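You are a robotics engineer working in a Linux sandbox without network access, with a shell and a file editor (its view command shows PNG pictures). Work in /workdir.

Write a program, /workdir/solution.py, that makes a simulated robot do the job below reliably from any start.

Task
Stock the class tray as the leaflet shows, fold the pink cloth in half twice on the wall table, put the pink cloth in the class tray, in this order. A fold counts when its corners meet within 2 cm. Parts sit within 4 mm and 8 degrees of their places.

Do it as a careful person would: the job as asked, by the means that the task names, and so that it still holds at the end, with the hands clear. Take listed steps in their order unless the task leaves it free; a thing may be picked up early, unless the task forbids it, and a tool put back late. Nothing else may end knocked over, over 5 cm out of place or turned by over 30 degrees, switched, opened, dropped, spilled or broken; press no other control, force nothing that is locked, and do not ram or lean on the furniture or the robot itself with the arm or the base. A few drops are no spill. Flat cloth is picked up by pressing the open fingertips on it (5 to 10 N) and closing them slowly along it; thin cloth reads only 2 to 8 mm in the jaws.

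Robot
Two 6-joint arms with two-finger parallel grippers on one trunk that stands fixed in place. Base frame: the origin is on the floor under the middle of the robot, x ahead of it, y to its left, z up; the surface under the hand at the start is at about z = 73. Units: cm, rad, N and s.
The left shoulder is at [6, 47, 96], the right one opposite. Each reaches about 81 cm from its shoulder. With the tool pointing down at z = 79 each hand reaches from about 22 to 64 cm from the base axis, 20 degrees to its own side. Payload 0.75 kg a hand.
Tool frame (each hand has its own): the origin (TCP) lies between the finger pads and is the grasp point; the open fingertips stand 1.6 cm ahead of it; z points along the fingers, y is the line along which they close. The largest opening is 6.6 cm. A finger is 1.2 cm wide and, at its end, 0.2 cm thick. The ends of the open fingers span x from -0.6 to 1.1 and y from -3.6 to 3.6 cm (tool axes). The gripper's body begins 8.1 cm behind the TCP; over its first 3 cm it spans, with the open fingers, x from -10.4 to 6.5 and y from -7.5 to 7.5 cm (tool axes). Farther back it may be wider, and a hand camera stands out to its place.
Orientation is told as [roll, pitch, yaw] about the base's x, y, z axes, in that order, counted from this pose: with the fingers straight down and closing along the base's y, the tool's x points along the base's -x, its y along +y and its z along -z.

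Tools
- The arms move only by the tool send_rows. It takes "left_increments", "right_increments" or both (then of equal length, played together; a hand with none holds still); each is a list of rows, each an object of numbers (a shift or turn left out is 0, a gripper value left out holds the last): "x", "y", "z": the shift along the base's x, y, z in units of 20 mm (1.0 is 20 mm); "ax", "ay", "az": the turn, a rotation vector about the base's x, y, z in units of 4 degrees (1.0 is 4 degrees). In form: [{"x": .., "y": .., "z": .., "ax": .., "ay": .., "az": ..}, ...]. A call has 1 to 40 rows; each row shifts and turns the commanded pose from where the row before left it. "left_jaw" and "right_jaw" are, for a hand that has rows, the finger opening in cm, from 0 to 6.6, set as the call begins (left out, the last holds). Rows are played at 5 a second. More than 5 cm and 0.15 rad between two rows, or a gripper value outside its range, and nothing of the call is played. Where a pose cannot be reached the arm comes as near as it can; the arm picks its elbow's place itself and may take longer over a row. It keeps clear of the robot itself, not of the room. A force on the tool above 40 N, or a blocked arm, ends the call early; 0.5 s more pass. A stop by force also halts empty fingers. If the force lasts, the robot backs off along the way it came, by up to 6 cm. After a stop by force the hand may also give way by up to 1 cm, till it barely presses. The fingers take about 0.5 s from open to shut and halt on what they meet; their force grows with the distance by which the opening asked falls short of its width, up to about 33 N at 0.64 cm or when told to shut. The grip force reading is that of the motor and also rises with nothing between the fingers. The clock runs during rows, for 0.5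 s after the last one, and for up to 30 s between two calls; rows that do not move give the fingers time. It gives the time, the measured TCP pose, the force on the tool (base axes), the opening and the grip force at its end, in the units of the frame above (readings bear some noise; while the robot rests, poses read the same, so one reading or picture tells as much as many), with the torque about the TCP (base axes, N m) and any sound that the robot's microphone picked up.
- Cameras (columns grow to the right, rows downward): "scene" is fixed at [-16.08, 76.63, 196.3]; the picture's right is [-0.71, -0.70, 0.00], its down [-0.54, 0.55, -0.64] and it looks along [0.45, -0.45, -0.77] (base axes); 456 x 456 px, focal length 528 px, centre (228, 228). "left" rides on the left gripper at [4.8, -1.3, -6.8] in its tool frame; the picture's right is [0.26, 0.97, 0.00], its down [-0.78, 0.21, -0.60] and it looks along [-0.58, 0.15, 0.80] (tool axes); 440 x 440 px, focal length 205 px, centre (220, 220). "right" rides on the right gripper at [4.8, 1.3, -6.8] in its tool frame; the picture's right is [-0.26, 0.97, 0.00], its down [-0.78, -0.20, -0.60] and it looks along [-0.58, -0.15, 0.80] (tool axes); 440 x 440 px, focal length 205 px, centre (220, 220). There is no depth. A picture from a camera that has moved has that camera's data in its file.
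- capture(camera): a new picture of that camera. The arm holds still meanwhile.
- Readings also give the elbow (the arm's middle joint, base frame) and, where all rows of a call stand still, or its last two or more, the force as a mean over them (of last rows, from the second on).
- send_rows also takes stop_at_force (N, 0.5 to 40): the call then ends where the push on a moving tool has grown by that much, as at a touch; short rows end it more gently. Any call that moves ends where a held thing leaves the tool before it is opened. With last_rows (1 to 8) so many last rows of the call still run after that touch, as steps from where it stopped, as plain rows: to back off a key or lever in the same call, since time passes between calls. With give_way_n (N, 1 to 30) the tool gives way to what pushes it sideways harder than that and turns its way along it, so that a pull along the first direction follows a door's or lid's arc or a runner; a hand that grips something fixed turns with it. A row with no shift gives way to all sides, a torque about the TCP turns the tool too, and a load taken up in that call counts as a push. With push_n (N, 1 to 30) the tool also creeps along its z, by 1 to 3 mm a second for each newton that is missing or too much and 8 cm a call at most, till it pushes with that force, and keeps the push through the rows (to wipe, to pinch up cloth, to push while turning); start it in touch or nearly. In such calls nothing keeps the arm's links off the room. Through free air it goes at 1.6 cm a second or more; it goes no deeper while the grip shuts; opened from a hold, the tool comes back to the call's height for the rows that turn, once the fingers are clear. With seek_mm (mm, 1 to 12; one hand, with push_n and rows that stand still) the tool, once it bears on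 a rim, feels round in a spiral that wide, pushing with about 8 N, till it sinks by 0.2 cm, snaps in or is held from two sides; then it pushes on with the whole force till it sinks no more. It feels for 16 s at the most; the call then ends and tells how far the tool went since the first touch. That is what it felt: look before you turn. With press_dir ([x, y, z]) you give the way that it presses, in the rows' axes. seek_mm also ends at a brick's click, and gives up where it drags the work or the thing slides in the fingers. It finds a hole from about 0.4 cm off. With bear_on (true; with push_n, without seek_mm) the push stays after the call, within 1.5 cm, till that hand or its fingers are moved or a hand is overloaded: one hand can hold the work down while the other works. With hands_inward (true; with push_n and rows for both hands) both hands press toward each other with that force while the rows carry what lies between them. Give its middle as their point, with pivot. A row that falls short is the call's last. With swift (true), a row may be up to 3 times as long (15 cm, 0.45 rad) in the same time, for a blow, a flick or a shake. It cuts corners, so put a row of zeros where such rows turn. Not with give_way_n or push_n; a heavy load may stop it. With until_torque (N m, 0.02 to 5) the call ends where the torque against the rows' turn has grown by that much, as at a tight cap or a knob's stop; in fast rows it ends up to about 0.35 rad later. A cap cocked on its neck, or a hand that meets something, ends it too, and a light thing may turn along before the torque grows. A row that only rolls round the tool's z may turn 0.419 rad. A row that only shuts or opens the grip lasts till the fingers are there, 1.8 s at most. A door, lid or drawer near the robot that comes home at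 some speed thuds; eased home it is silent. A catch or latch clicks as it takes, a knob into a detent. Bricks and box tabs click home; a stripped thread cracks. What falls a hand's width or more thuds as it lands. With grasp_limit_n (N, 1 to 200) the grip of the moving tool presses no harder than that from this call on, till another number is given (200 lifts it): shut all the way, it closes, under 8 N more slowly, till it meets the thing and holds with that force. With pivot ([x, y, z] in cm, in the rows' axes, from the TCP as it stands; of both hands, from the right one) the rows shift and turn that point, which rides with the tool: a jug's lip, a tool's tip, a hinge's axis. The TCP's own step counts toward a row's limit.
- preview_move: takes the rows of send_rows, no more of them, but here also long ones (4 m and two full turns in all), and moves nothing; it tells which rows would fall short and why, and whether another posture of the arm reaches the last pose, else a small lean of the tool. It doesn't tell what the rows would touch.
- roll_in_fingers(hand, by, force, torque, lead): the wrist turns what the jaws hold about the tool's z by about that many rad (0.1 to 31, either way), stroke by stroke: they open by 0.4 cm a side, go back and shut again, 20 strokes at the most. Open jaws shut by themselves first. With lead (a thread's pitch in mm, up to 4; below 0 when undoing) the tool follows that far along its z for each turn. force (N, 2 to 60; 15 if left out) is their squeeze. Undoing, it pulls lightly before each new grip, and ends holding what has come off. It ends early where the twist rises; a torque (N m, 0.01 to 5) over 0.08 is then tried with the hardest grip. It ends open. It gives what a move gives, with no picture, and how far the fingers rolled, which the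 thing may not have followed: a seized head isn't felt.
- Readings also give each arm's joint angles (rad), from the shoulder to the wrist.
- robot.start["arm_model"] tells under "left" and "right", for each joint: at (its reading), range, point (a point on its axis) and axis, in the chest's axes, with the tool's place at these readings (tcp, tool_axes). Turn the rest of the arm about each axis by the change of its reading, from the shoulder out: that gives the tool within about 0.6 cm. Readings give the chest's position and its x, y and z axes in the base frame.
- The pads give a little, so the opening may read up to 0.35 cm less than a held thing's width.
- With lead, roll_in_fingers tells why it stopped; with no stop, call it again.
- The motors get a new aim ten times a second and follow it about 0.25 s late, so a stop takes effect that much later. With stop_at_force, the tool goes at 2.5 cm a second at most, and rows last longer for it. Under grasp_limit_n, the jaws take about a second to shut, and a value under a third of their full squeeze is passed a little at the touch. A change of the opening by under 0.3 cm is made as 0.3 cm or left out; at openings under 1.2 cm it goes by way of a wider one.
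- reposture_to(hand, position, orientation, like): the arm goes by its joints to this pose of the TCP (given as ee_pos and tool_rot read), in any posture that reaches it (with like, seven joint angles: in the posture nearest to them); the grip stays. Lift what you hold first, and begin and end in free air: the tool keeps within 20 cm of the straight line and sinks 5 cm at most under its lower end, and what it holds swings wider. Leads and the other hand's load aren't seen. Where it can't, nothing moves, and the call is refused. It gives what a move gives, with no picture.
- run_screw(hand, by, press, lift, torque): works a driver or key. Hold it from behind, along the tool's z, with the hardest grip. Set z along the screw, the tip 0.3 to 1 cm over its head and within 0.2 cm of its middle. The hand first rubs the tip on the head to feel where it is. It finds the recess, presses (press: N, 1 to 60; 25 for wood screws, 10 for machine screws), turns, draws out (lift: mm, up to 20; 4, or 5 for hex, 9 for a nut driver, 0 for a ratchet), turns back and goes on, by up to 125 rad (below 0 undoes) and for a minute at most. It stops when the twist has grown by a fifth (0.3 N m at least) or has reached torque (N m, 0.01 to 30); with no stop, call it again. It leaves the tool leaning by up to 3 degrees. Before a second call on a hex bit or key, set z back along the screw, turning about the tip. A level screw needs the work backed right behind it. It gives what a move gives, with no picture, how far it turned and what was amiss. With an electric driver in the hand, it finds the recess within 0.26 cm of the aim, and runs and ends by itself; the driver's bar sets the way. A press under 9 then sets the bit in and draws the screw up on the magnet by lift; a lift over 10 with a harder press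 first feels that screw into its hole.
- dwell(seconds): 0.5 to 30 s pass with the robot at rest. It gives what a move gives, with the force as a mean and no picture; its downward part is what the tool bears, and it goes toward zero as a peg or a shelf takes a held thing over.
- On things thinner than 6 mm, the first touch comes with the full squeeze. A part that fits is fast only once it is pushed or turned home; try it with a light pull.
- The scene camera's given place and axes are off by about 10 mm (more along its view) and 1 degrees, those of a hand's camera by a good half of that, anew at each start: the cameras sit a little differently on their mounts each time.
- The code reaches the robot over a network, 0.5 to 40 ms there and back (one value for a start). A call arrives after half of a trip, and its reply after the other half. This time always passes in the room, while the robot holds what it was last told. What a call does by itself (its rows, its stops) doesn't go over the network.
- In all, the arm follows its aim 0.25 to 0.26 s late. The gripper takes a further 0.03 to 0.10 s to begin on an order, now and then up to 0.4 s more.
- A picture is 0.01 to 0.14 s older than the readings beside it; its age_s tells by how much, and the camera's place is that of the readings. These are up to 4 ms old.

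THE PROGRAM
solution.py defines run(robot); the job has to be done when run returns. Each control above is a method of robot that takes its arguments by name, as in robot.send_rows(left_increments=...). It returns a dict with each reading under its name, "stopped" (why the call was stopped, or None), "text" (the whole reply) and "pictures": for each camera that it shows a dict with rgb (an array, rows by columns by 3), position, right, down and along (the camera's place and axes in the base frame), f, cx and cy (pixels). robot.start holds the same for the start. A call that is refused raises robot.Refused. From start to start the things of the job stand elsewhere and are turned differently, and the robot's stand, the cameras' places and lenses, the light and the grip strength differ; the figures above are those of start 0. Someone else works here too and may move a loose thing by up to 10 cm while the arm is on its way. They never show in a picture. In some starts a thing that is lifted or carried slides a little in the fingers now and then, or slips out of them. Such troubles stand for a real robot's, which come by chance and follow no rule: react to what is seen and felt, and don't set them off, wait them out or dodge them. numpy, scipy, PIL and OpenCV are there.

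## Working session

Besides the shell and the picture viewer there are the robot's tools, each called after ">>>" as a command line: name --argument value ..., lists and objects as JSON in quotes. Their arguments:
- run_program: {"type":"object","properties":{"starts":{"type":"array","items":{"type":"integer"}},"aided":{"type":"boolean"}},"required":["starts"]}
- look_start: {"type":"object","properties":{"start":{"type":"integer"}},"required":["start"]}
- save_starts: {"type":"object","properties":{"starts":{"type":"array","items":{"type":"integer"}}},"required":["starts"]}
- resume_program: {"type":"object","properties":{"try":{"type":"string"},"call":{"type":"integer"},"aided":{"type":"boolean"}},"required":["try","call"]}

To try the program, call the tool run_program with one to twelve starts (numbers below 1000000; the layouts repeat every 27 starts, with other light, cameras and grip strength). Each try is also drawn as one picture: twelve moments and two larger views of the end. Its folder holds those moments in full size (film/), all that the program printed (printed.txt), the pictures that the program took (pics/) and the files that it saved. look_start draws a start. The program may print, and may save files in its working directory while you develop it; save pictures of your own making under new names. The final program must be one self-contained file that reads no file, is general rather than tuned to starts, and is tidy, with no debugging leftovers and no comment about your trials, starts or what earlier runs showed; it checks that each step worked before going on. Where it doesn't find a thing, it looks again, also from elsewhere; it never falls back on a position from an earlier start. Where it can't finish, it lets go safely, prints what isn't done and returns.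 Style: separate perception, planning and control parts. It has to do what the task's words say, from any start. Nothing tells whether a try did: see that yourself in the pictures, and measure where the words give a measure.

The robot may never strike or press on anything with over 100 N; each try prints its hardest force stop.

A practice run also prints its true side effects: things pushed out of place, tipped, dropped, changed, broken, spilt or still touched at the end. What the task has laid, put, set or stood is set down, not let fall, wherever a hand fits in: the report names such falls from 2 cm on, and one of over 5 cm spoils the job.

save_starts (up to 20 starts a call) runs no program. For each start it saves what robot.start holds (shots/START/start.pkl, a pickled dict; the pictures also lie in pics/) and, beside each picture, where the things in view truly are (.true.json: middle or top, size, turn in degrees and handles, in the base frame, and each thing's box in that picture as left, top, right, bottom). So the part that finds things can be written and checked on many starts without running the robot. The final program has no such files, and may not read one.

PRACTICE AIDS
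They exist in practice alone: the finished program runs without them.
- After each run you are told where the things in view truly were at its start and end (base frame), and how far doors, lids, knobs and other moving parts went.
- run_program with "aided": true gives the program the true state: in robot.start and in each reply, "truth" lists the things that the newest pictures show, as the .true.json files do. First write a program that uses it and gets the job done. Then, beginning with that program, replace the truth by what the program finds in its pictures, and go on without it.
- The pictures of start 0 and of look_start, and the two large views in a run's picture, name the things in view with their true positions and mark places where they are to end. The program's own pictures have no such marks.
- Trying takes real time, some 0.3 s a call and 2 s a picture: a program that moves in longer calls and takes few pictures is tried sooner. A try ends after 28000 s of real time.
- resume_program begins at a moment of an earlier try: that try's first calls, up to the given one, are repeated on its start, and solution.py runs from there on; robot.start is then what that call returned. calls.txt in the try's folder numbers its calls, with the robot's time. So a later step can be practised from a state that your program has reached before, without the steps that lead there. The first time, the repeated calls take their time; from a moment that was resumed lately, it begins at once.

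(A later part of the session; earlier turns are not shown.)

```bash
cd /workdir && ls && wc -l src/*.py exp/*.py && cat build.py && cat src/a_head.py src/b_view.py
```

```text
ba.py
base.py
build.py
ds.py
em.py
em2.py
em3.py
em4.py
exp
fing.py
k0.py
kin.py
lag.py
lag2.py
ld.py
ld2.py
lib.py
mc.py
md.py
ml.py
mont.py
mp.py
pics
prep.py
runs
shots
show.py
solution.py
src
start0
sv.py
t0.py
t1.py
t10.py
t11.py
t12.py
t13.py
t14.py
t15.py
t2.py
t3.py
t4.py
t5.py
t6.py
t7.py
t8.py
t9.py
trayfit.py
v
vz.py
   215 src/a_head.py
   168 src/b_view.py
   127 src/c_cloth.py
   316 src/d_parts.py
   187 src/e_room.py
   226 src/h_plan.py
   201 src/m_arm.py
   133 src/p_job.py
   215 src/q_stock.py
    45 exp/cl.py
    42 exp/cl2.py
    26 exp/collect.py
    13 exp/collect2.py
    61 exp/common.py
    49 exp/dbg.py
    35 exp/f1.py
    59 exp/fold1.py
    89 exp/fold2.py
    62 exp/fold3.py
    24 exp/fold4.py
    58 exp/fold5.py
    53 exp/fold6.py
    59 exp/fold7.py
    57 exp/h.py
    15 exp/j1.py
     7 exp/j2.py
    35 exp/p10.py
    18 exp/p11.py
    57 exp/p12.py
    28 exp/p13.py
    30 exp/p14.py
    34 exp/p15.py
    11 exp/p16.py
    10 exp/p17.py
    39 exp/p18.py
    40 exp/p19.py
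    25 exp/p2.py
    36 exp/p20.py
    36 exp/p20_good.py
    17 exp/p3.py
    48 exp/p4.py
    30 exp/p5.py
    25 exp/p6.py
    47 exp/p7.py
    27 exp/p8.py
    16 exp/p9.py
     7 exp/s1.py
  3158 total
import sys,glob
parts=sorted(glob.glob('/workdir/src/[a-w]_*.py'))
txt=''.join(open(p).read() for p in parts)
open('/workdir/lib.py','w').write(txt)
for e in sys.argv[1:]: txt+=open(e).read()
open('/workdir/solution.py','w').write(txt.rstrip()+'\n')

# undefined-name check
import symtable, builtins
_src=open('solution.py').read();_t=symtable.symtable(_src,'solution.py','exec')
_def={s.get_name() for s in _t.get_symbols() if s.is_assigned() or s.is_imported() or s.is_namespace()}|set(dir(builtins))
_used=set()
def _walk(t):
    for s in t.get_symbols():
        if s.is_referenced() and (s.is_global() or t is _t):
            _used.add(s.get_name())
            if s.get_name() not in _def: print('UNDEFINED',s.get_name(),'in',t.get_name())
    for c in t.get_children(): _walk(c)
_walk(_t)
if '-u' in sys.argv or len(sys.argv)==1: print('unused:',sorted(_def-set(dir(builtins))-_used))
"""Stock the class tray as the leaflet shows, fold the pink cloth twice and lay it in the tray.

Units are cm and rad in the robot's base frame. The file has five parts: geometry, perception,
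planning, control and the job itself.
"""
from collections import namedtuple
from copy import copy
from dataclasses import dataclass, field, replace
from functools import lru_cache
from itertools import product
from math import acos, atan2, ceil, cos, degrees, hypot, pi, radians, sin

import cv2
import numpy as np
from numpy.linalg import norm
from scipy.ndimage import map_coordinates
from scipy.optimize import least_squares, linear_sum_assignment
from scipy.spatial.transform import Rotation

TABLE_Z = 73.0
UP = np.array([0.0, 0.0, 1.0])
PAD = np.array([0.29, 0.0, 0.9])  # the middle of the finger pads in the tool's frame


class Trouble(Exception):
    """A step did not work."""


# ======================================================================================
# Geometry
# ======================================================================================

def rot(vector):
    return cv2.Rodrigues(np.asarray(vector, float))[0]


def rot_vector(matrix):
    return Rotation.from_matrix(matrix).as_rotvec()


def rot_y(angle):
    return np.array([[cos(angle), 0, sin(angle)], [0, 1, 0], [-sin(angle), 0, cos(angle)]])


def rot_z(angle):
    return np.array([[cos(angle), -sin(angle), 0], [sin(angle), cos(angle), 0], [0, 0, 1]])


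def unit(vectors):
    return vectors / np.maximum(norm(vectors, axis=-1, keepdims=True), 1e-9)


def wrap(angle):
    return (angle + pi) % (2 * pi) - pi


def heading(angle):
    return np.array([cos(angle), sin(angle), 0.0])


def bearing(vector):
    return atan2(vector[1], vector[0])


def angle_between(a, b):
    return acos(np.clip(unit(a) @ unit(b), -1, 1))


class Pose:
    """A place p with axes R (columns). `a @ b` chains poses, `a(points)` maps points."""

    def __init__(self, p, R=np.eye(3)):
        self.p, self.R = np.array(p, float), np.array(R, float)

    def __matmul__(self, other):
        return Pose(self(other.p), self.R @ other.R)

    def __call__(self, points):
        return np.asarray(points, float) @ self.R.T + self.p

    def local(self, points):
        return (np.asarray(points, float) - self.p) @ self.R

    def inverse(self):
        return Pose(-self.p @ self.R, self.R.T)

    def shifted(self, shift):
        return Pose(self.p + shift, self.R)

    def turned(self, vector, about=None):
        about = self.p if about is None else about
        turn = rot(vector)
        return Pose(about + turn @ (self.p - about), turn @ self.R)

    def toward(self, other, share):
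        turn = rot(rot_vector(other.R @ self.R.T) * share)
        return Pose(self.p + (other.p - self.p) * share, turn @ self.R)

    def gap(self, other):
        return norm(other.p - self.p), norm(rot_vector(other.R @ self.R.T))


def tool_axes(azimuth, lean=0.0, roll=0.0):
    """Fingers down, leaning outward by `lean` toward `azimuth` and rolled about themselves."""
    return rot_z(azimuth) @ rot_y(pi - lean) @ rot_z(-roll)


class Kinematics:
    """One arm: waist, shoulder, elbow and a three-joint wrist."""

    UPPER_ARM, FOREARM, HAND = (5.955, 30.0), 30.0, 19.97
    LOW = np.array([-3.0, -1.78, 0.06, -3.0, -1.8, -3.0])
    HIGH = np.array([3.0, 1.2, 3.07, 3.0, 2.16, 3.0])

    def __init__(self, side):
        self.sign = 1 if side == "right" else -1
        self.shoulder = np.array([6.0, -47.0 * self.sign, 96.0])

    def joints(self, q):
        """The elbow, the wrist and the tool's pose."""
        upper = rot_z(self.sign * q[0]) @ rot_y(q[1])
        lower = upper @ rot_y(q[2])
        hand = lower @ rot_z(self.sign * q[3]) @ rot_y(q[4]) @ rot_z(self.sign * q[5])
        elbow = self.shoulder + upper @ [self.UPPER_ARM[0], 0, self.UPPER_ARM[1]]
        wrist = elbow + lower[:, 2] * self.FOREARM
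        return elbow, wrist, Pose(wrist + hand[:, 2] * self.HAND, hand)

    def forward(self, q):
        return self.joints(q)[2]

    def wrist_range(self, pose):
        return norm(pose.p - self.HAND * pose.R[:, 2] - self.shoulder)

    def inverse(self, pose, near=None):
        """The elbow-up joint angles of a pose; beyond reach, those of the stretched arm."""
        w = pose.p - self.HAND * pose.R[:, 2] - self.shoulder
        upper, bend = hypot(*self.UPPER_ARM), atan2(*self.UPPER_ARM)
        span = np.clip(norm(w), 5.0, upper + self.FOREARM - 1e-3)
        inner = acos((upper ** 2 + span ** 2 - self.FOREARM ** 2) / (2 * upper * span))
        q1 = atan2(hypot(w[0], w[1]), w[2]) - inner - bend
        q2 = acos((span ** 2 - upper ** 2 - self.FOREARM ** 2) / (2 * upper * self.FOREARM)) + bend
        m = (rot_z(bearing(w)) @ rot_y(q1 + q2)).T @ pose.R
        q3, q4, q5 = atan2(m[1, 2], m[0, 2]), acos(np.clip(m[2, 2], -1, 1)), atan2(m[2, 1], -m[2, 0])
        signs = np.array([self.sign, 1, 1, self.sign, 1, self.sign])
        both = signs * wrap(np.array([[bearing(w), q1, q2, q3, q4, q5],
                                      [bearing(w), q1, q2, q3 + pi, -q4, q5 + pi]]))
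        if near is None:
            return both[0]
        return both[np.argmin(norm(both - near, axis=1))]

    def nudged(self, q, point, target):
        """The angles at which waist, elbow and wrist alone bring a point of the tool to a near target."""
        joints = np.eye(6)[[0, 2, 4]]
        for _ in range(2):
            here = self.forward(q)(point)
            slopes = np.array([(self.forward(q + 1e-4 * joint)(point) - here) / 1e-4 for joint in joints])
            q = q + np.linalg.solve(slopes @ slopes.T + 2 * np.eye(3), slopes @ (target - here)) @ joints
        return q

    def reaches(self, pose, spare=1.0):
        q = self.inverse(pose)
        within = (q > self.LOW).all() and (q < self.HIGH).all()
        return within and self.wrist_range(pose) < hypot(*self.UPPER_ARM) + self.FOREARM - spare

    def weight_torques(self, q):
        """Rough torques (N m) of the arm's own weight about the shoulder and the elbow."""
        elbow, wrist, tool = self.joints(q)
        out = heading(self.sign * q[0])
        masses = ((0.7 * elbow + 0.3 * self.shoulder, 0.8), (0.35 * elbow + 0.65 * wrist, 0.73),
                  (0.55 * wrist + 0.45 * tool.p, 0.72))
        return np.array([sum(0.0981 * m * (p - joint) @ out for p, m in masses[first:])
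                         for first, joint in enumerate((self.shoulder, elbow))])


class Box:
    def __init__(self, pose, low, high):
        self.pose = Pose(pose((np.array(low) + high) / 2), pose.R)
        self.half = (np.array(high) - low) / 2
        self.centre, self.size = self.pose.p, norm(self.half)

    def distance(self, points):
        beyond = abs(self.pose.local(points)) - self.half
        return norm(np.maximum(beyond, 0), axis=-1) + np.minimum(beyond.max(-1), 0)


class Cylinder:
    def __init__(self, base, axis, radius, low, high, bore=-9.0):
        self.centre, self.axis, self.half = base + axis * (low + high) / 2, axis, (high - low) / 2
        self.radius, self.bore, self.size = radius, bore, hypot(radius, self.half)

    def distance(self, points):
        offsets = points - self.centre
        along = offsets @ self.axis
        off_axis = np.sqrt(np.maximum((offsets ** 2).sum(-1) - along ** 2, 0))
        side, end = np.maximum(off_axis - self.radius, self.bore - off_axis), abs(along) - self.half
        return np.hypot(np.maximum(side, 0), np.maximum(end, 0)) + np.minimum(np.maximum(side, end), 0)


def circle(count):
    angles = np.arange(count) * 2 * pi / count
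    return np.c_[np.cos(angles), np.sin(angles), np.zeros(count)]


def across(axis):
    """Two directions square to the axis and to each other."""
    first = unit(np.cross(axis, [1, 0, 0] if abs(axis[0]) < 0.7 else [0, 1, 0]))
    return np.array([first, np.cross(axis, first)])


def inset(points, corners):
    """How far points lie inside the anticlockwise corners."""
    inward = np.cross(UP, unit(np.roll(corners, -1, 0) - corners))
    return ((points[:, None] - corners) * inward).sum(2).min(1)


# ======================================================================================
# Perception: pictures, edges and the hand cameras
# ======================================================================================

class View:
    """A picture with the camera's pose (axes: right, down, along) and the pixels that can be used."""

    def __init__(self, picture, gains=1.0):
        self.rgb = cv2.GaussianBlur(picture["rgb"].astype(np.float32), (0, 0), 0.7) * np.float32(gains)
        self.camera = Pose(picture["position"], np.c_[picture["right"], picture["down"], picture["along"]])
        self.f = picture["f"]
        self.centre = np.array([picture["cx"], picture["cy"]]) - 0.5
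        self.free = np.zeros(self.rgb.shape[:2], np.uint8)
        self.free[3:-3, 3:-3] = 1
        self.q = self.tool = None

    def project(self, points):
        local = self.camera.local(points)
        return local[..., :2] / np.maximum(local[..., 2:], 0.05) * self.f + self.centre

    def rays(self, pixels):
        flat = (np.asarray(pixels, float) - self.centre) / self.f
        return np.concatenate([flat, np.ones_like(flat[..., :1])], -1) @ self.camera.R.T

    def on_level(self, pixels, z):
        rays = self.rays(pixels)
        return self.camera.p + rays * ((z - self.camera.p[2]) / np.minimum(rays[..., 2:], -0.02))

    def sample(self, pixels, image=None, method=cv2.INTER_LINEAR):
        image = self.rgb if image is None else image
        grid = np.clip(pixels, -9, 999).astype(np.float32)
        if grid.size == 0:
            return np.zeros(grid.shape[:-1] + image.shape[2:], image.dtype)
        values = cv2.remap(image, grid.reshape(-1, grid.shape[-2], 2), None, method, borderMode=cv2.BORDER_REPLICATE)
        return values.reshape(grid.shape[:-1] + image.shape[2:])

    def sees(self, pixels):
        return self.sample(pixels, self.free, cv2.INTER_NEAREST) > 0

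    def hide(self, points):
        """Leave out the pixels within the outline of these points."""
        if self.camera.local(points)[:, 2].min() > 0.5:
            cv2.fillConvexPoly(self.free, cv2.convexHull(self.project(points).astype(np.int32)), 0)

    def without(self, parts):
        view = copy(self)
        view.free = self.free.copy()
        for part in parts:
            view.hide(part.hull(0.25))
        return view

    def normals(self, points, tangents, toward):
        """Pixels of edge points and the edges' normals in the picture, on the side of `toward`."""
        pixels = self.project(points)
        along = unit(self.project(points + 0.01 * tangents) - pixels)
        normals = np.c_[-along[:, 1], along[:, 0]]
        side = ((self.project(points + 0.01 * toward) - pixels) * normals).sum(1, keepdims=True)
        return pixels, np.where(side < 0, -normals, normals)

    def profiles(self, pixels, normals, reach, image=None):
        """The picture along each normal, at half-pixel steps from -reach - 1 to reach + 1."""
        steps = np.arange(-reach - 1, reach + 1.01, 0.5)
        line = pixels[:, None] + normals[:, None] * steps[:, None]
        beside = (normals[:, ::-1] * [-1, 1])[:, None]
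        return sum(self.sample(line + k * beside, image) for k in (-1, 0, 1)) / 3

    def slopes(self, points, normals):
        """How many pixels each point moves along its normal for each cm that it shifts."""
        local = self.camera.local(points)
        depth = np.maximum(local[:, 2:], 0.5)
        inward = -(normals * local[:, :2]).sum(1, keepdims=True) / depth
        return np.c_[normals, inward] * self.f / depth @ self.camera.R.T


def rises(profiles):
    return profiles[:, 2:] - profiles[:, :-2]


def peaks(scores, spread=None):
    """Offset (pixels) and height of the peak in each row of scores; `spread` favours near ones."""
    steps = (np.arange(scores.shape[1]) - (scores.shape[1] - 1) / 2) / 2
    weighted = scores if spread is None else scores * np.exp(-0.5 * (steps / spread) ** 2)
    best = np.argmax(weighted[:, 1:-1], 1) + 1
    before, at, after = (scores[np.arange(len(best)), best + k] for k in (-1, 0, 1))
    between = np.clip(0.5 * (before - after) / np.minimum(before - 2 * at + after, -1e-6), -1, 1)
    return steps[best] + 0.5 * between, at


def robust_step(slopes, misses, weights, scale, stiffness, pull):
    """The parameter step that explains the misses, with outliers damped and a spring toward `pull`."""
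    step, spring = np.zeros(slopes.shape[1]), np.diag(np.square(stiffness))
    for width in (4 * scale, 2 * scale, scale, scale):
        w = weights / (1 + ((misses - slopes @ step) / width) ** 2)
        step = np.linalg.solve(slopes.T @ (slopes * w[:, None]) + spring, slopes.T @ (w * misses) + spring @ pull)
    return step


def chroma(rgb):
    """Log ratios of red and of blue to green; they change little with the light's strength."""
    logs = np.log(rgb + np.float32(6))
    return logs[..., 0] - logs[..., 1], logs[..., 2] - logs[..., 1]


class HandCamera:
    """Knows where one hand's camera truly sits, from the sight of its own fingers."""

    FAR_EDGE, NEAR_EDGE = np.array([-0.352, 0.094, -1.0]), np.array([0.21, 0.413, -1.0])

    def __init__(self, kinematics):
        self.kinematics = kinematics
        self.told = self.mount = None
        self.gains = np.ones(3)

    @staticmethod
    def tip_corners(side, width):
        return (np.array([-0.192, side * (width / 2 + 0.01), 1.615]),
                np.array([0.775, side * (width / 2 + 0.01), 1.605]),
                np.array([0.775, side * (width / 2 + 0.236), 1.605]))

    def finger_edges(self, width):
        edges = []
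        for side in (1, -1):
            far, inner, outer = self.tip_corners(side, width)
            far_edge, near_edge = self.FAR_EDGE * [1, side, 1], self.NEAR_EDGE * [1, side, 1]
            edges += [(far + t * far_edge, far_edge, [-1, 0, 0]) for t in np.linspace(0.3, 4.5, 12)]
            edges += [(outer + t * near_edge, near_edge, [1, 0, 0]) for t in np.linspace(0.3, 2.0, 8)]
            edges += [(far + t * (inner - far), inner - far, [0, 0, 1]) for t in np.linspace(0.25, 0.75, 4)]
        return [np.array(column, float) for column in zip(*edges)]

    def find_mount(self, pictures, tools, width):
        """Fit the mount to the outline of the open fingers in pictures taken at the read tool poses."""
        views = [View(picture) for picture in pictures]
        mounts = [tool.inverse() @ view.camera for tool, view in zip(tools, views)]
        self.told = Pose(np.mean([m.p for m in mounts], 0), Rotation.from_matrix([m.R for m in mounts]).mean().as_matrix())
        view = views[0]
        brightness = np.median([v.rgb.mean(2) for v in views], 0).astype(np.float32)
        points, tangents, outward = self.finger_edges(width)
        error = np.zeros(6)
        for reach in (30, 30, 20, 12, 7, 4, 2, 2):
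            view.camera = Pose(self.told.p + error[:3], rot(error[3:]) @ self.told.R)
            pixels, normals = view.normals(points, tangents, outward)
            misses, strength = peaks(rises(view.profiles(pixels, normals, reach, brightness)))
            slopes = -view.slopes(points, normals)
            slopes = np.c_[slopes, np.cross(points - view.camera.p, slopes)]
            weights = np.clip((strength - 5) / 15, 0, 1) * view.sees(pixels)
            error += robust_step(slopes, misses, weights, max(0.3, reach / 3), [0.5] * 3 + [60] * 3, -error)
        self.mount = Pose(self.told.p + error[:3], rot(error[3:]) @ self.told.R)
        return np.median(abs(misses)) < 0.6

    def view(self, picture, q, offsets, width):
        view = View(picture, self.gains)
        view.q = self.kinematics.inverse(view.camera @ self.told.inverse(), q)
        self.place(view, offsets)
        hidden = np.zeros_like(view.free)
        for side in (1, -1):
            far, inner, outer = self.tip_corners(side, width)
            flip = np.array([1, side, 1])
            bulge = outer + flip * np.array([[0.9, 1.8, -4.2], [1.3, 3.6, -4.6], [1.2, 5.5, -5.5], [-1.5, 5.5, -8.0]])
            outline = np.vstack([far, inner, outer, far + 9.5 * flip * self.FAR_EDGE, inner + [1.0, 0, -5.0], bulge])
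            cv2.fillConvexPoly(hidden, cv2.convexHull(view.project(view.tool(outline)).astype(np.int32)), 1)
        view.free &= 1 - cv2.dilate(hidden, np.ones((7, 7), np.uint8))
        return view

    def place(self, view, offsets):
        view.tool = self.kinematics.forward(view.q + offsets)
        view.camera = view.tool @ self.mount
```

```bash
cd /workdir && cat src/h_plan.py
```

```text
# ======================================================================================
# Planning: grasps, places and routes
# ======================================================================================

TRAVEL_Z = TABLE_Z + 8.7
GRIP_HEIGHT = {SPOOL: -0.1, TUBE: 2.2, POT: 0.8}
MOUTHS = {SPOOL: (Tray.PEG_TOP, 1.3), TUBE: (2.76, 1.1), POT: (1.83, 1.0)}  # level, and depth of the first push
BEST_PITCH = {SPOOL: radians(20), TUBE: radians(35), POT: radians(30)}


def grid(xs, ys, zs):
    return np.stack(np.meshgrid(xs, ys, zs), -1).reshape(-1, 3)


@lru_cache
def hand_points(opening):
    """Points on the gripper, in its frame."""
    fingers = [grid(np.linspace(-0.5 - 0.3 * back, 1.05 + 0.17 * back, 4),
                    np.outer([-1, 1], opening / 2 + np.array([0, 0.3 + 0.41 * back])).ravel(), [1.6 - back])
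               for back in (0, 0.5, 1, 1.5, 2, 2.6, 3.3, 4, 5, 6, 7, 8.3)]
    return np.vstack([*fingers,
                      grid([-2.6, 0, 2.6], np.linspace(-7.5, 7.5, 11), [-8.1, -11.1]),
                      grid([-10.4, -8, -5.5], [-2.5, 0, 2.5], [-8.1, -10.5, -13]),
                      grid([3.5, 5, 6.5], [-3, -1, 1, 3], [-6.5, -8.1, -10.5]),
                      grid([-4, 4], [-4, 0, 4], [-14, -17, -20, -23])])


class Room:
    """All that is known of the table and of what stands on it."""

    def __init__(self, low, high, board, leaflet):
        self.low, self.high, self.board, self.leaflet = low, high, board, leaflet
        self.tray = self.cloth = self.spots = None
        self.parts, self.stocked = {}, []

    def seated(self, part):
        return replace(part, centre=self.tray.pose(part.place + part.kind.half * UP), axis=self.tray.pose.R[:, 2])

    def is_seated(self, part):
        miss = self.tray.pose.local(part.foot) - part.place
        return norm(miss[:2]) < 0.45 and abs(miss[2]) < 0.55 and part.axis[2] > 0.985

    def things(self, skip=None):
        loose = [part for part in self.parts.values() if skip is None or part.colour != skip.colour]
        return loose + [self.seated(part) for part in self.stocked]

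    def floors(self):
        table = Box(Pose([0, 0, 0]), self.low - 5 * UP, self.high)
        return [table] + [thing.solids()[0] for thing in (self.board, self.tray) if thing]

    def obstacles(self, skip=None):
        origin = Pose([0, 0, 0])
        solids = [Box(origin, (self.high[0] - 0.3, -99, 0), (120, 99, 200)), Box(origin, (-30, -40, 0), (17, 40, 83))]
        solids += [self.leaflet] if self.leaflet else []
        solids += [solid for thing in (self.board, self.tray) if thing for solid in thing.solids()[1:]]
        return solids + [solid for part in self.things(skip) for solid in part.solids()]


def distances(solids, points):
    low, high = points.min(0), points.max(0)
    near = [s for s in solids if norm(s.centre - np.clip(s.centre, low, high)) < s.size + 3]
    return np.min([s.distance(points) for s in near] + [np.full(len(points), 9.0)], 0)


def clearance(pose, opening, obstacles, floors=()):
    """The room round the hand, less an allowance that grows with the distance from the fingertips."""
    local = hand_points(opening)
    points, allowance = pose(local), 0.06 * (1.6 - local[:, 2])
    room = (distances(obstacles, points) - allowance).min()
    return -1.0 if floors and (distances(floors, points) - allowance).min() < 0 else room


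def posture_cost(kinematics, pose):
    """How awkward a pose and the lift from it are for the arm; infinite if out of reach."""
    if pose.R[2, 2] > -0.55 or abs(pose.R[2, 1]) > 0.36:
        return np.inf
    span = max(kinematics.wrist_range(pose), kinematics.wrist_range(pose.shifted(9 * UP)))
    if span > 59.7:
        return np.inf
    q = kinematics.inverse(pose)
    spare = np.minimum(q - kinematics.LOW, kinematics.HIGH - q)
    if spare.min() < 0.04 or q[4] < 0.1:
        return np.inf
    return (0.1 * max(span - 54, 0) ** 2 + 8 * np.maximum(0.3 - spare, 0).max() + 4 * max(0.4 - q[4], 0)
            + 0.5 * q[3] ** 2 + 0.1 * q[5] ** 2 + 8 * pose.R[2, 1] ** 2)


def crowding_cost(room):
    return np.inf if room < -0.15 else 6 * max(1.2 - room, 0) ** 3


def axis_frame(axis):
    first, second = across(axis)
    return np.c_[first, second, axis]


def spins(part):
    """Frames with z along the part's axis; for a lying part, only those whose x is about vertical."""
    if part.upright:
        return [axis_frame(part.axis) @ rot_z(a) for a in np.radians(np.arange(0, 360, 10))]
    side = unit(np.cross(UP, part.axis))
    level = np.c_[np.cross(side, part.axis), side, part.axis]
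    return [level @ rot_z(a) for a in np.radians([-20, -10, 0, 10, 20, 160, 170, 180, 190, 200])]


Move = namedtuple("Move", "cost pose opening", defaults=(np.inf, None, 0.0))


def best_move(moves):
    return min(moves, key=lambda move: move.cost, default=Move())


def plan_grasp(kinematics, room, part, pitch):
    """The best way to take a part with the fingers at this angle to its axis."""
    obstacles, floors, kind, moves = room.obstacles(part), room.floors(), part.kind, []
    height = GRIP_HEIGHT[kind] if abs(pitch) < 1.0 else 0.0
    for frame in spins(part):
        axes = frame @ tool_axes(0, pitch)
        pose = Pose(part.centre + height * part.axis - axes @ PAD, axes)
        cost = posture_cost(kinematics, pose)
        if cost == np.inf:
            continue
        for spare in (2.1, 1.2):
            opening = 2 * kind.radius + spare
            tips = np.vstack([pose(hand_points(width)[:16]) for width in (opening, 2 * kind.radius)])
            rise = max((0.4 if part.upright else 0.15) - distances(floors, tips).min(), 0)
            lifted = pose.shifted(rise * unit(UP - axes[2, 1] * axes[:, 1]))
            bite = (lifted(hand_points(0)[:16]) - part.centre)[:, 2].min() - (0.4 if part.upright else -0.2) * min(kind.half, 1)
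            if bite < 0 or (part.upright and kind is not SPOOL):
                gap = clearance(lifted, opening, obstacles, floors)
                moves.append(Move(cost + crowding_cost(gap) + 0.8 * (2.1 - spare) + rise, lifted, opening))
    return best_move(moves)


def holding_poses(held, goal):
    """Tool poses that bring a held part (given in the tool's frame) to the goal."""
    frame = axis_frame(held.axis)
    if not goal.upright:
        side = unit(np.cross(held.axis, np.cross([0, 1, 0], held.axis)))
        frame = np.c_[np.cross(side, held.axis), side, held.axis]
    return [Pose(goal.centre - spin @ frame.T @ held.centre, spin @ frame.T) for spin in spins(goal)]


def plan_release(kinematics, room, held, goals, heights=(0.0,)):
    """The best pose for letting go at one of the goals (cost, part); the part may be let go a little high."""
    obstacles, moves = room.obstacles(held), []
    floors = [Box(floor.pose.shifted(-0.25 * UP), -floor.half, floor.half) for floor in room.floors()]
    for goal_cost, goal in goals:
        for pose in holding_poses(held, goal):
            cost = goal_cost + posture_cost(kinematics, pose)
            for height, spare in product(heights, (2.1, 0.8)) if cost < np.inf else ():
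                opening, raised = 2 * held.kind.radius + spare, pose.shifted(height * UP)
                gap = clearance(raised, opening, obstacles, floors)
                moves.append(Move(cost + crowding_cost(gap) + 2 * height + 0.3 * (2.1 - spare), raised, opening))
    return best_move(moves)


def release_heights(part):
    return (0.0, 0.6, 1.2, 1.7, 2.4) if part.kind is SPOOL else (0.0,)


def plan_carry(kinematics, room, part, goals, heights=(0.0,)):
    """The grasp that suits both where the part is and where it is to go."""
    moves = []
    for pitch in np.radians(np.arange(-20, 51, 5) if part.upright else np.arange(40, 141, 10)):
        grasp = plan_grasp(kinematics, room, part, pitch)
        cost = grasp.cost + 3 * (pitch - BEST_PITCH[part.kind]) ** 2 * part.upright
        if cost < best_move(moves).cost:
            release = plan_release(kinematics, room, part.moved(grasp.pose.inverse()), goals, heights)
            moves.append(grasp._replace(cost=cost + release.cost))
    return best_move(moves)


def relay_spot(room, shoulders, part):
    """A smooth, free spot on the cloth that both hands reach."""
    points, creases = room.spots
    span = np.max([norm((points - shoulder)[:, :2], axis=1) for shoulder in shoulders], 0)
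    room_round = distances(room.obstacles(part), points + UP)
    return points[np.argmin(span + 500 * creases + 3 * np.maximum(7 - room_round, 0))]


def relay_goals(part, spot):
    """Standing on the spot, or else lying there, best with the cap toward the robot."""
    goals = [(0.0, replace(part, centre=spot + part.kind.half * UP, axis=UP))]
    if not part.upright:
        goals += [(10 + 2 * turn ** 2, replace(part, centre=spot + part.kind.radius * UP, axis=heading(pi + turn)))
                  for turn in np.radians(np.arange(-180, 180, 20))]
    return goals


def looks_round(kinematics, room, point):
    """Poses from which the hand's camera sees the surroundings of a point from several sides."""
    away, poses = (point - kinematics.shoulder) * [1, 1, 0], []
    for short, aside in ((5, -8), (5, 8), (15, 5), (15, -5)):
        azimuth = bearing(away) + aside / norm(away)
        for span in np.clip(norm(away) - short, 28, 60) - np.arange(0, 20, 3):
            lean = radians(np.interp(span, (50, 60), (-12, 15)))
            pose = Pose(kinematics.shoulder + span * heading(azimuth) - 4 * UP, tool_axes(azimuth, lean))
            if kinematics.reaches(pose) and clearance(pose, 6.6, room.obstacles()) > 1.5:
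                poses.append(pose)
                break
    return poses


def raised(pose, load=None):
    """The pose, lifted until the hand and its load are above all that stands on the table."""
    points = hand_points(6.6) if load is None else np.vstack([hand_points(6.6), load.hull()])
    return pose.shifted(max(TRAVEL_Z - pose(points)[:, 2].min(), 0) * UP)


def plan_route(kinematics, room, start, goal, load=None):
    """Poses from above the start to above the goal, swung by the joints and drawn in where needed."""
    ends = [raised(start, load), raised(goal, load)]
    first, last = (kinematics.inverse(pose) for pose in ends)
    count = max(2, ceil(abs(last - first).max() / 0.15))
    obstacles, routes = room.obstacles(load), []
    for inward in (0, 5, 10, 16):
        route = []
        for share in np.arange(1, count) / count:
            pose = kinematics.forward(first + share * (last - first))
            pull = inward * min(1, 3 * share, 3 - 3 * share) * unit((kinematics.shoulder - pose.p) * [1, 1, 0])
            route.append(raised(pose.shifted(pull), load))
        routes.append((min(min(clearance(pose, 6.6, obstacles) for pose in route), 1.0) - 0.01 * inward, route))
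    return [ends[0], *max(routes, key=lambda route: route[0])[1], ends[1]]
```

```bash
cd /workdir && cat src/m_arm.py src/p_job.py
```

```text
# ======================================================================================
# Control
# ======================================================================================

TOOL_DOWN = np.diag([-1.0, 1.0, -1.0])
ROW_SHIFT, ROW_TURN = 2.0, radians(4.0)


class Lag:
    """How far each soft joint trails its command, learnt while the arm works."""

    FRICTION = np.radians([0.15, 0.6, 0.3, 0.25, 0.3, 0.3])
    PER_TORQUE = np.radians([0.0, 0.06, 0.04, 0.0, 0.0, 0.0])
    SAG = np.radians([0.0, -0.13, -0.12, 0.0, 0.0, 0.0])

    def __init__(self, kinematics):
        self.kinematics = kinematics
        prior = np.stack([np.zeros(6), self.SAG, self.FRICTION, self.PER_TORQUE], 1)
        self.normal = np.tile(np.diag([0.1, 10.0, 0.5, 30.0]), (6, 1, 1))
        self.moment = np.einsum("jab,jb->ja", self.normal, prior)
        self.weights = prior
        self.recent = np.zeros((2, 6))

    def features(self, q, way):
        load = np.r_[0, self.kinematics.weight_torques(q), 0, 0, 0]
        return np.stack([np.ones(6), load, way, way * abs(load)], 1)

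    def expected(self, q, way):
        return (self.features(q, way) * self.weights).sum(1) + (self.recent * [1 - way, 1 + way]).sum(0) / 2

    def learn(self, q, way, lag, moved):
        x = self.features(q, way) * moved[:, None]
        self.normal += x[:, :, None] * x[:, None, :]
        self.moment += x * lag[:, None]
        self.weights = np.linalg.solve(self.normal, self.moment[..., None])[..., 0]
        self.recent *= ~moved
        self.correct(way * moved, lag - self.expected(q, way))

    def correct(self, way, miss):
        """Allow for what the joints have just fallen short by, until they next turn far."""
        self.recent += 0.55 * np.clip(miss, -0.01, 0.01) * [way < 0, way > 0]


class Arm:
    """Moves one hand to true poses, allowing for joint friction and joint offsets."""

    def __init__(self, robot, side):
        self.robot, self.side = robot, side
        self.kinematics = Kinematics(side)
        self.camera = HandCamera(self.kinematics)
        self.lag = Lag(self.kinematics)
        self.offsets = np.zeros(6)
        self.way, self.turned_at = np.zeros(6), np.zeros(6)
        self.q = np.array(robot.start[side + "_joint angles"])[[0, 1, 3, 4, 5, 6]]
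        self.take(robot.start)
        self.aim = self.q.copy()
        self.aim_known = False
        self.load = None

    def take(self, reply):
        turn = Rotation.from_euler("xyz", reply[self.side + "_tool_rot"]).as_matrix()
        self.read = Pose(reply[self.side + "_ee_pos"], turn @ TOOL_DOWN)
        self.q = self.kinematics.inverse(self.read, self.q)
        self.width = reply[self.side + "_width"]
        self.force = np.array(reply[self.side + "_contact_force"])
        self.reply = reply

    @property
    def pose(self):
        return self.kinematics.forward(self.q + self.offsets)

    def angles(self, pose, near=None):
        """The joint readings at which the tool truly has this pose."""
        return self.kinematics.inverse(pose, (self.q if near is None else near) + self.offsets) - self.offsets

    def jump(self, pose):
        """Go to a pose through free air by the joints; the command is exactly known afterwards."""
        q = self.kinematics.inverse(pose) - self.offsets
        self.way = np.sign(q - self.q)
        aim = q + self.lag.expected(q, self.way)
        goal = self.kinematics.forward(aim)
        orientation = Rotation.from_matrix(goal.R @ TOOL_DOWN).as_euler("xyz")
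        self.take(self.robot.reposture_to(hand=self.side, position=goal.p.tolist(), orientation=orientation.tolist(),
                                          like=np.insert(aim, 2, 0.0).tolist()))
        self.aim, self.aim_known = aim, True

    def trace(self, poses, step):
        """Joint angles along straight lines through the poses, easing out at the end."""
        here, q, angles = self.pose, self.q, []
        for pose in poses:
            shift, turn = here.gap(pose)
            count = max(1, ceil(shift / step), ceil(turn / (0.035 * step)))
            for share in np.arange(1, count + 1) / count:
                q = self.angles(here.toward(pose, share), q)
                angles.append(q)
            here = pose
        before = angles[-2] if len(angles) > 1 else self.q
        if abs(q - before).max() > 0.02:
            angles.insert(-1, 0.25 * before + 0.75 * q)
        return angles

    def aims(self, angles, least=radians(0.1)):
        """Commands that lead each joint by its friction in the way that it turns."""
        aims, last, self.turned_at = [], self.q, self.q
        for q in angles:
            turning = abs(q - last) > least
            way = np.where(turning, np.sign(q - last), self.way)
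            self.turned_at = np.where(way != self.way, last, self.turned_at)
            self.way, last = way, np.where(turning, q, last)
            aims.append(q + self.lag.expected(q, self.way))
        return aims

    def rows(self, aims):
        rows, here = [], self.kinematics.forward(self.aim)
        for aim in aims:
            pose = self.kinematics.forward(aim)
            shift, turn = here.gap(pose)
            count = max(1, ceil(shift / 4.8), ceil(turn / 0.145))
            values = np.r_[(pose.p - here.p) / ROW_SHIFT, rot_vector(pose.R @ here.R.T) / ROW_TURN] / count
            rows += [dict(zip(("x", "y", "z", "ax", "ay", "az"), values.tolist()))] * count
            here = pose
        self.aim = aims[-1]
        return rows

    def send(self, rows, jaw=None, **options):
        for first in range(0, len(rows), 40):
            call = {self.side + "_increments": rows[first:first + 40], **options}
            if jaw is not None:
                call[self.side + "_jaw"] = float(jaw)
            self.take(self.robot.send_rows(**call))
            if self.reply["stopped"]:
                self.guess_aim(0.0)
                return False
        return True

    def guess_aim(self, friction=1.0):
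        """Reckon the command from the readings after a call has changed it by itself."""
        self.aim = self.q + friction * self.lag.expected(self.q, self.way)
        self.aim_known = False

    def review(self):
        """Learn from the joints that have just slid: their lag if the command is known, else the command."""
        slid = (self.q - self.turned_at) * self.way
        if self.aim_known:
            self.lag.learn(self.q, self.way, self.aim - self.q, slid > radians(1.0))
        else:
            self.aim = np.where(slid > radians(0.6), self.q + self.lag.expected(self.q, self.way), self.aim)

    def move(self, *poses, step=3.0, **options):
        done = self.send(self.rows(self.aims(self.trace(poses, step))), **options)
        if done:
            self.review()
        return done

    def nudge(self, point, *targets, free=True):
        """Bring a point of the tool to near targets, leaving the shoulder, which sticks the most, at rest."""
        q, angles = self.q, []
        for target in targets:
            q = self.kinematics.nudged(q + self.offsets, point, target) - self.offsets
            angles.append(q)
        self.way = np.zeros(6)
        done = self.send(self.rows(self.aims(angles, radians(0.025))))
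        if done and free:
            self.lag.correct(self.way, q - self.q)
        return done

    def jaws(self, width, rows=2, **options):
        self.send([{}] * rows, width, **options)
        return self.width

    def picture(self):
        return self.robot.capture(camera=self.side)["pictures"][self.side]

    def look(self):
        return self.camera.view(self.picture(), self.q, self.offsets, self.width)


def move_together(arms, paths, **options):
    """Move both hands along paths with equally many close poses."""
    rows = []
    for arm, path in zip(arms, paths):
        angles = [arm.q]
        for pose in path:
            angles.append(arm.angles(pose, angles[-1]))
        rows.append(arm.rows(arm.aims(angles[1:])))
    count = max(map(len, rows))
    rows = [r + [{}] * (count - len(r)) for r in rows]
    for first in range(0, count, 40):
        reply = arms[0].robot.send_rows(**{arm.side + "_increments": r[first:first + 40] for arm, r in zip(arms, rows)},
                                        **options)
        for arm in arms:
            arm.take(reply)
            if reply["stopped"]:
                arm.guess_aim(0.0)
        if reply["stopped"]:
            return False
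    for arm in arms:
        arm.review()
    return True


# ======================================================================================
# The job: getting to know the room
# ======================================================================================

# Looks for the left hand: x, y, z, then turn from the radial direction, lean and roll in degrees.
CLOTH_LOOKS = [(32, 14, 100, 0, 0, 20), (36, 4, 102, 0, 10, 55), (42, -2, 100, 0, 25, 20), (45, 0, 96, 35, 25, -35),
               (40, 8, 90, -30, 10, 70), (38, 12, 90, 0, -10, -20), (28, 20, 88, 0, 25, 0)]
PART_LOOKS = [(35, 30, 95, 15, -15, 0), (35, 48, 95, -17, -15, 0), (44, 54, 94, -25, -20, 0), (44, 39, 94, -3, -20, 0),
              (44, 24, 94, 16, -20, 0), (54, 24, 94, 10, -5, 0), (54, 39, 94, -5, -5, 0), (54, 54, 94, -23, -5, 0),
              (60, 50, 92, -18, 10, 0), (60, 34, 92, -2, 10, 0)]
TRAY_LOOKS = [(36, 32, 100, 0, 0, 15), (48, 32, 98, 0, -10, 25)]
PARKING = (36, 42, 98, 0, 0, 0)


def look_pose(arm, x, y, z, turn, lean, roll):
    """A pose given for the left hand; the right one takes its mirror image."""
    side = -arm.kinematics.sign
    place = np.array([x, side * y, z])
    azimuth = bearing(place - arm.kinematics.shoulder) + side * radians(turn)
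    return Pose(place, tool_axes(azimuth, radians(lean), side * radians(roll)))


class Station:
    """The two arms and what they know of the room."""

    def __init__(self, robot):
        self.robot = robot
        self.left, self.right = self.arms = Arm(robot, "left"), Arm(robot, "right")
        self.room = None

    def travel(self, arm, goal, load=None, jaw=None):
        """Go through free air to above the goal, once the other hand is out of the way."""
        for other in self.arms:
            if other is not arm and norm(other.pose.p - goal.p) < 33 and other.pose.p[1] * other.kinematics.sign > -25:
                self.park(other)
        route = plan_route(arm.kinematics, self.room, arm.pose, goal, load) if self.room else [goal]
        if jaw is not None and route[0].p[2] > arm.pose.p[2] + 0.5 and not arm.move(route[0]):
            raise Trouble(f"the {arm.side} hand met something")
        if not arm.move(*route, step=3.5 if load else 4.5, jaw=jaw):
            raise Trouble(f"the {arm.side} hand was stopped on its way")

    def park(self, arm):
        self.travel(arm, look_pose(arm, *PARKING))

    def release(self, arm, opening):
        arm.jaws(opening, 3)
        arm.load = None
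        arm.move(raised(arm.pose), step=2.0)

    def let_go(self):
        """Empty both hands and lift them clear; a part that is still held is first lowered onto what is below it."""
        for arm in self.arms:
            if arm.load and arm.width > 1.0:
                drop = distances(self.room.floors(), arm.load.moved(arm.pose).hull()).min()
                arm.move(arm.pose.shifted(-max(drop - 0.3, 0) * UP), step=1.0, stop_at_force=20)
            if arm.width < 6.0 or raised(arm.pose).p[2] > arm.pose.p[2] + 0.5:
                self.release(arm, min(arm.width + 2.0, 6.6))

    def looks(self, arm, places, load=None):
        views = []
        for place in places:
            self.travel(arm, look_pose(arm, *place), load, None if load else 6.6)
            view = arm.look()
            views.append(view.without([load.moved(view.tool)]) if load else view)
        return views

    def calibrate(self, arm):
        """Find the hand camera's mount and the arm's joint offsets; gives the views and the cloth's corners."""
        shots = []
        for place in CLOTH_LOOKS:
            self.travel(arm, look_pose(arm, *place), jaw=6.6)
            shots.append((arm.picture(), arm.read, arm.q))
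        self.park(arm)
        camera = arm.camera
        camera.find_mount([shot[0] for shot in shots], [shot[1] for shot in shots], arm.width)
        camera.gains = table_gains([camera.view(picture, q, arm.offsets, arm.width) for picture, _, q in shots])
        views = [camera.view(picture, q, arm.offsets, arm.width) for picture, _, q in shots]
        arm.offsets, corners, _ = find_offsets(camera, views)
        return views, corners

    def get_to_know_room(self):
        for arm in self.arms:
            arm.jump(look_pose(arm, *PARKING))
        views, corners = map(list, zip(*[self.calibrate(arm) for arm in self.arms]))
        corners[1] = min((np.roll(corners[1], k, 0) for k in range(4)), key=lambda c: norm(c - corners[0]))
        turns = waist_offsets([arm.kinematics.shoulder for arm in self.arms], corners)
        for arm, turn, own in zip(self.arms, turns, views):
            arm.offsets[0] = turn * arm.kinematics.sign
            for view in own:
                arm.camera.place(view, arm.offsets)
        cloth_views = views[0] + views[1]
        part_views = self.looks(self.left, PART_LOOKS) + views[0]
        low, high = find_table(part_views)
        self.room = room = Room(low, high, find_board(part_views, low, high), find_leaflet(cloth_views + part_views[:7], low, high))
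        self.look_for_tray()
        room.cloth = find_cloth(cloth_views, 0.0)
        room.spots = flat_spots(cloth_views, room.cloth)
        self.search(leaflet_parts(), part_views, low + [0, 55, 0], high)

    def search(self, parts, views, low, high):
        low, high = np.maximum(low, self.room.low) - 1, np.minimum(high, self.room.high) + 1
        floors = (TABLE_Z, TABLE_Z + BOARD_TOP)
        maps = {kind: likely_places(views, kind, low, high, floors) for kind in {part.kind for part in parts}}
        for part in parts:
            found = find_part(part, maps[part.kind], views)
            if found:
                self.room.parts[part.colour] = found

    def look_for(self, part, near):
        """Search round the place where a part was last, then all over the table."""
        room = self.room
        points = [room.low + [x, y, 0] for y in (85, 60, 40, 15) for x in (12, 34)]
        if near is not None:
            points = [near] + sorted(points, key=lambda point: norm(point - near))
        for point in points:
            arm, views = min(self.arms, key=lambda arm: norm(arm.kinematics.shoulder - point)), []
            for pose in looks_round(arm.kinematics, room, point):
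                self.travel(arm, pose, jaw=6.6)
                views.append(arm.look())
                dbg(arm, 'search', None)  #D
            if views:
                self.search([part], views, point - 17, point + 17)
            say('  searched', part, point, room.parts.get(part.colour) and room.parts[part.colour].centre)  #D
            if part.colour in room.parts:
                return
        raise Trouble(f"the {part} is nowhere to be seen")

    def look_for_tray(self, load=None):
        views = self.looks(self.right, TRAY_LOOKS, load)
        tray = find_tray(views, self.room.low, self.room.high)
        if tray is None:
            raise Trouble("the tray is nowhere to be seen")
        self.room.tray = tray
```

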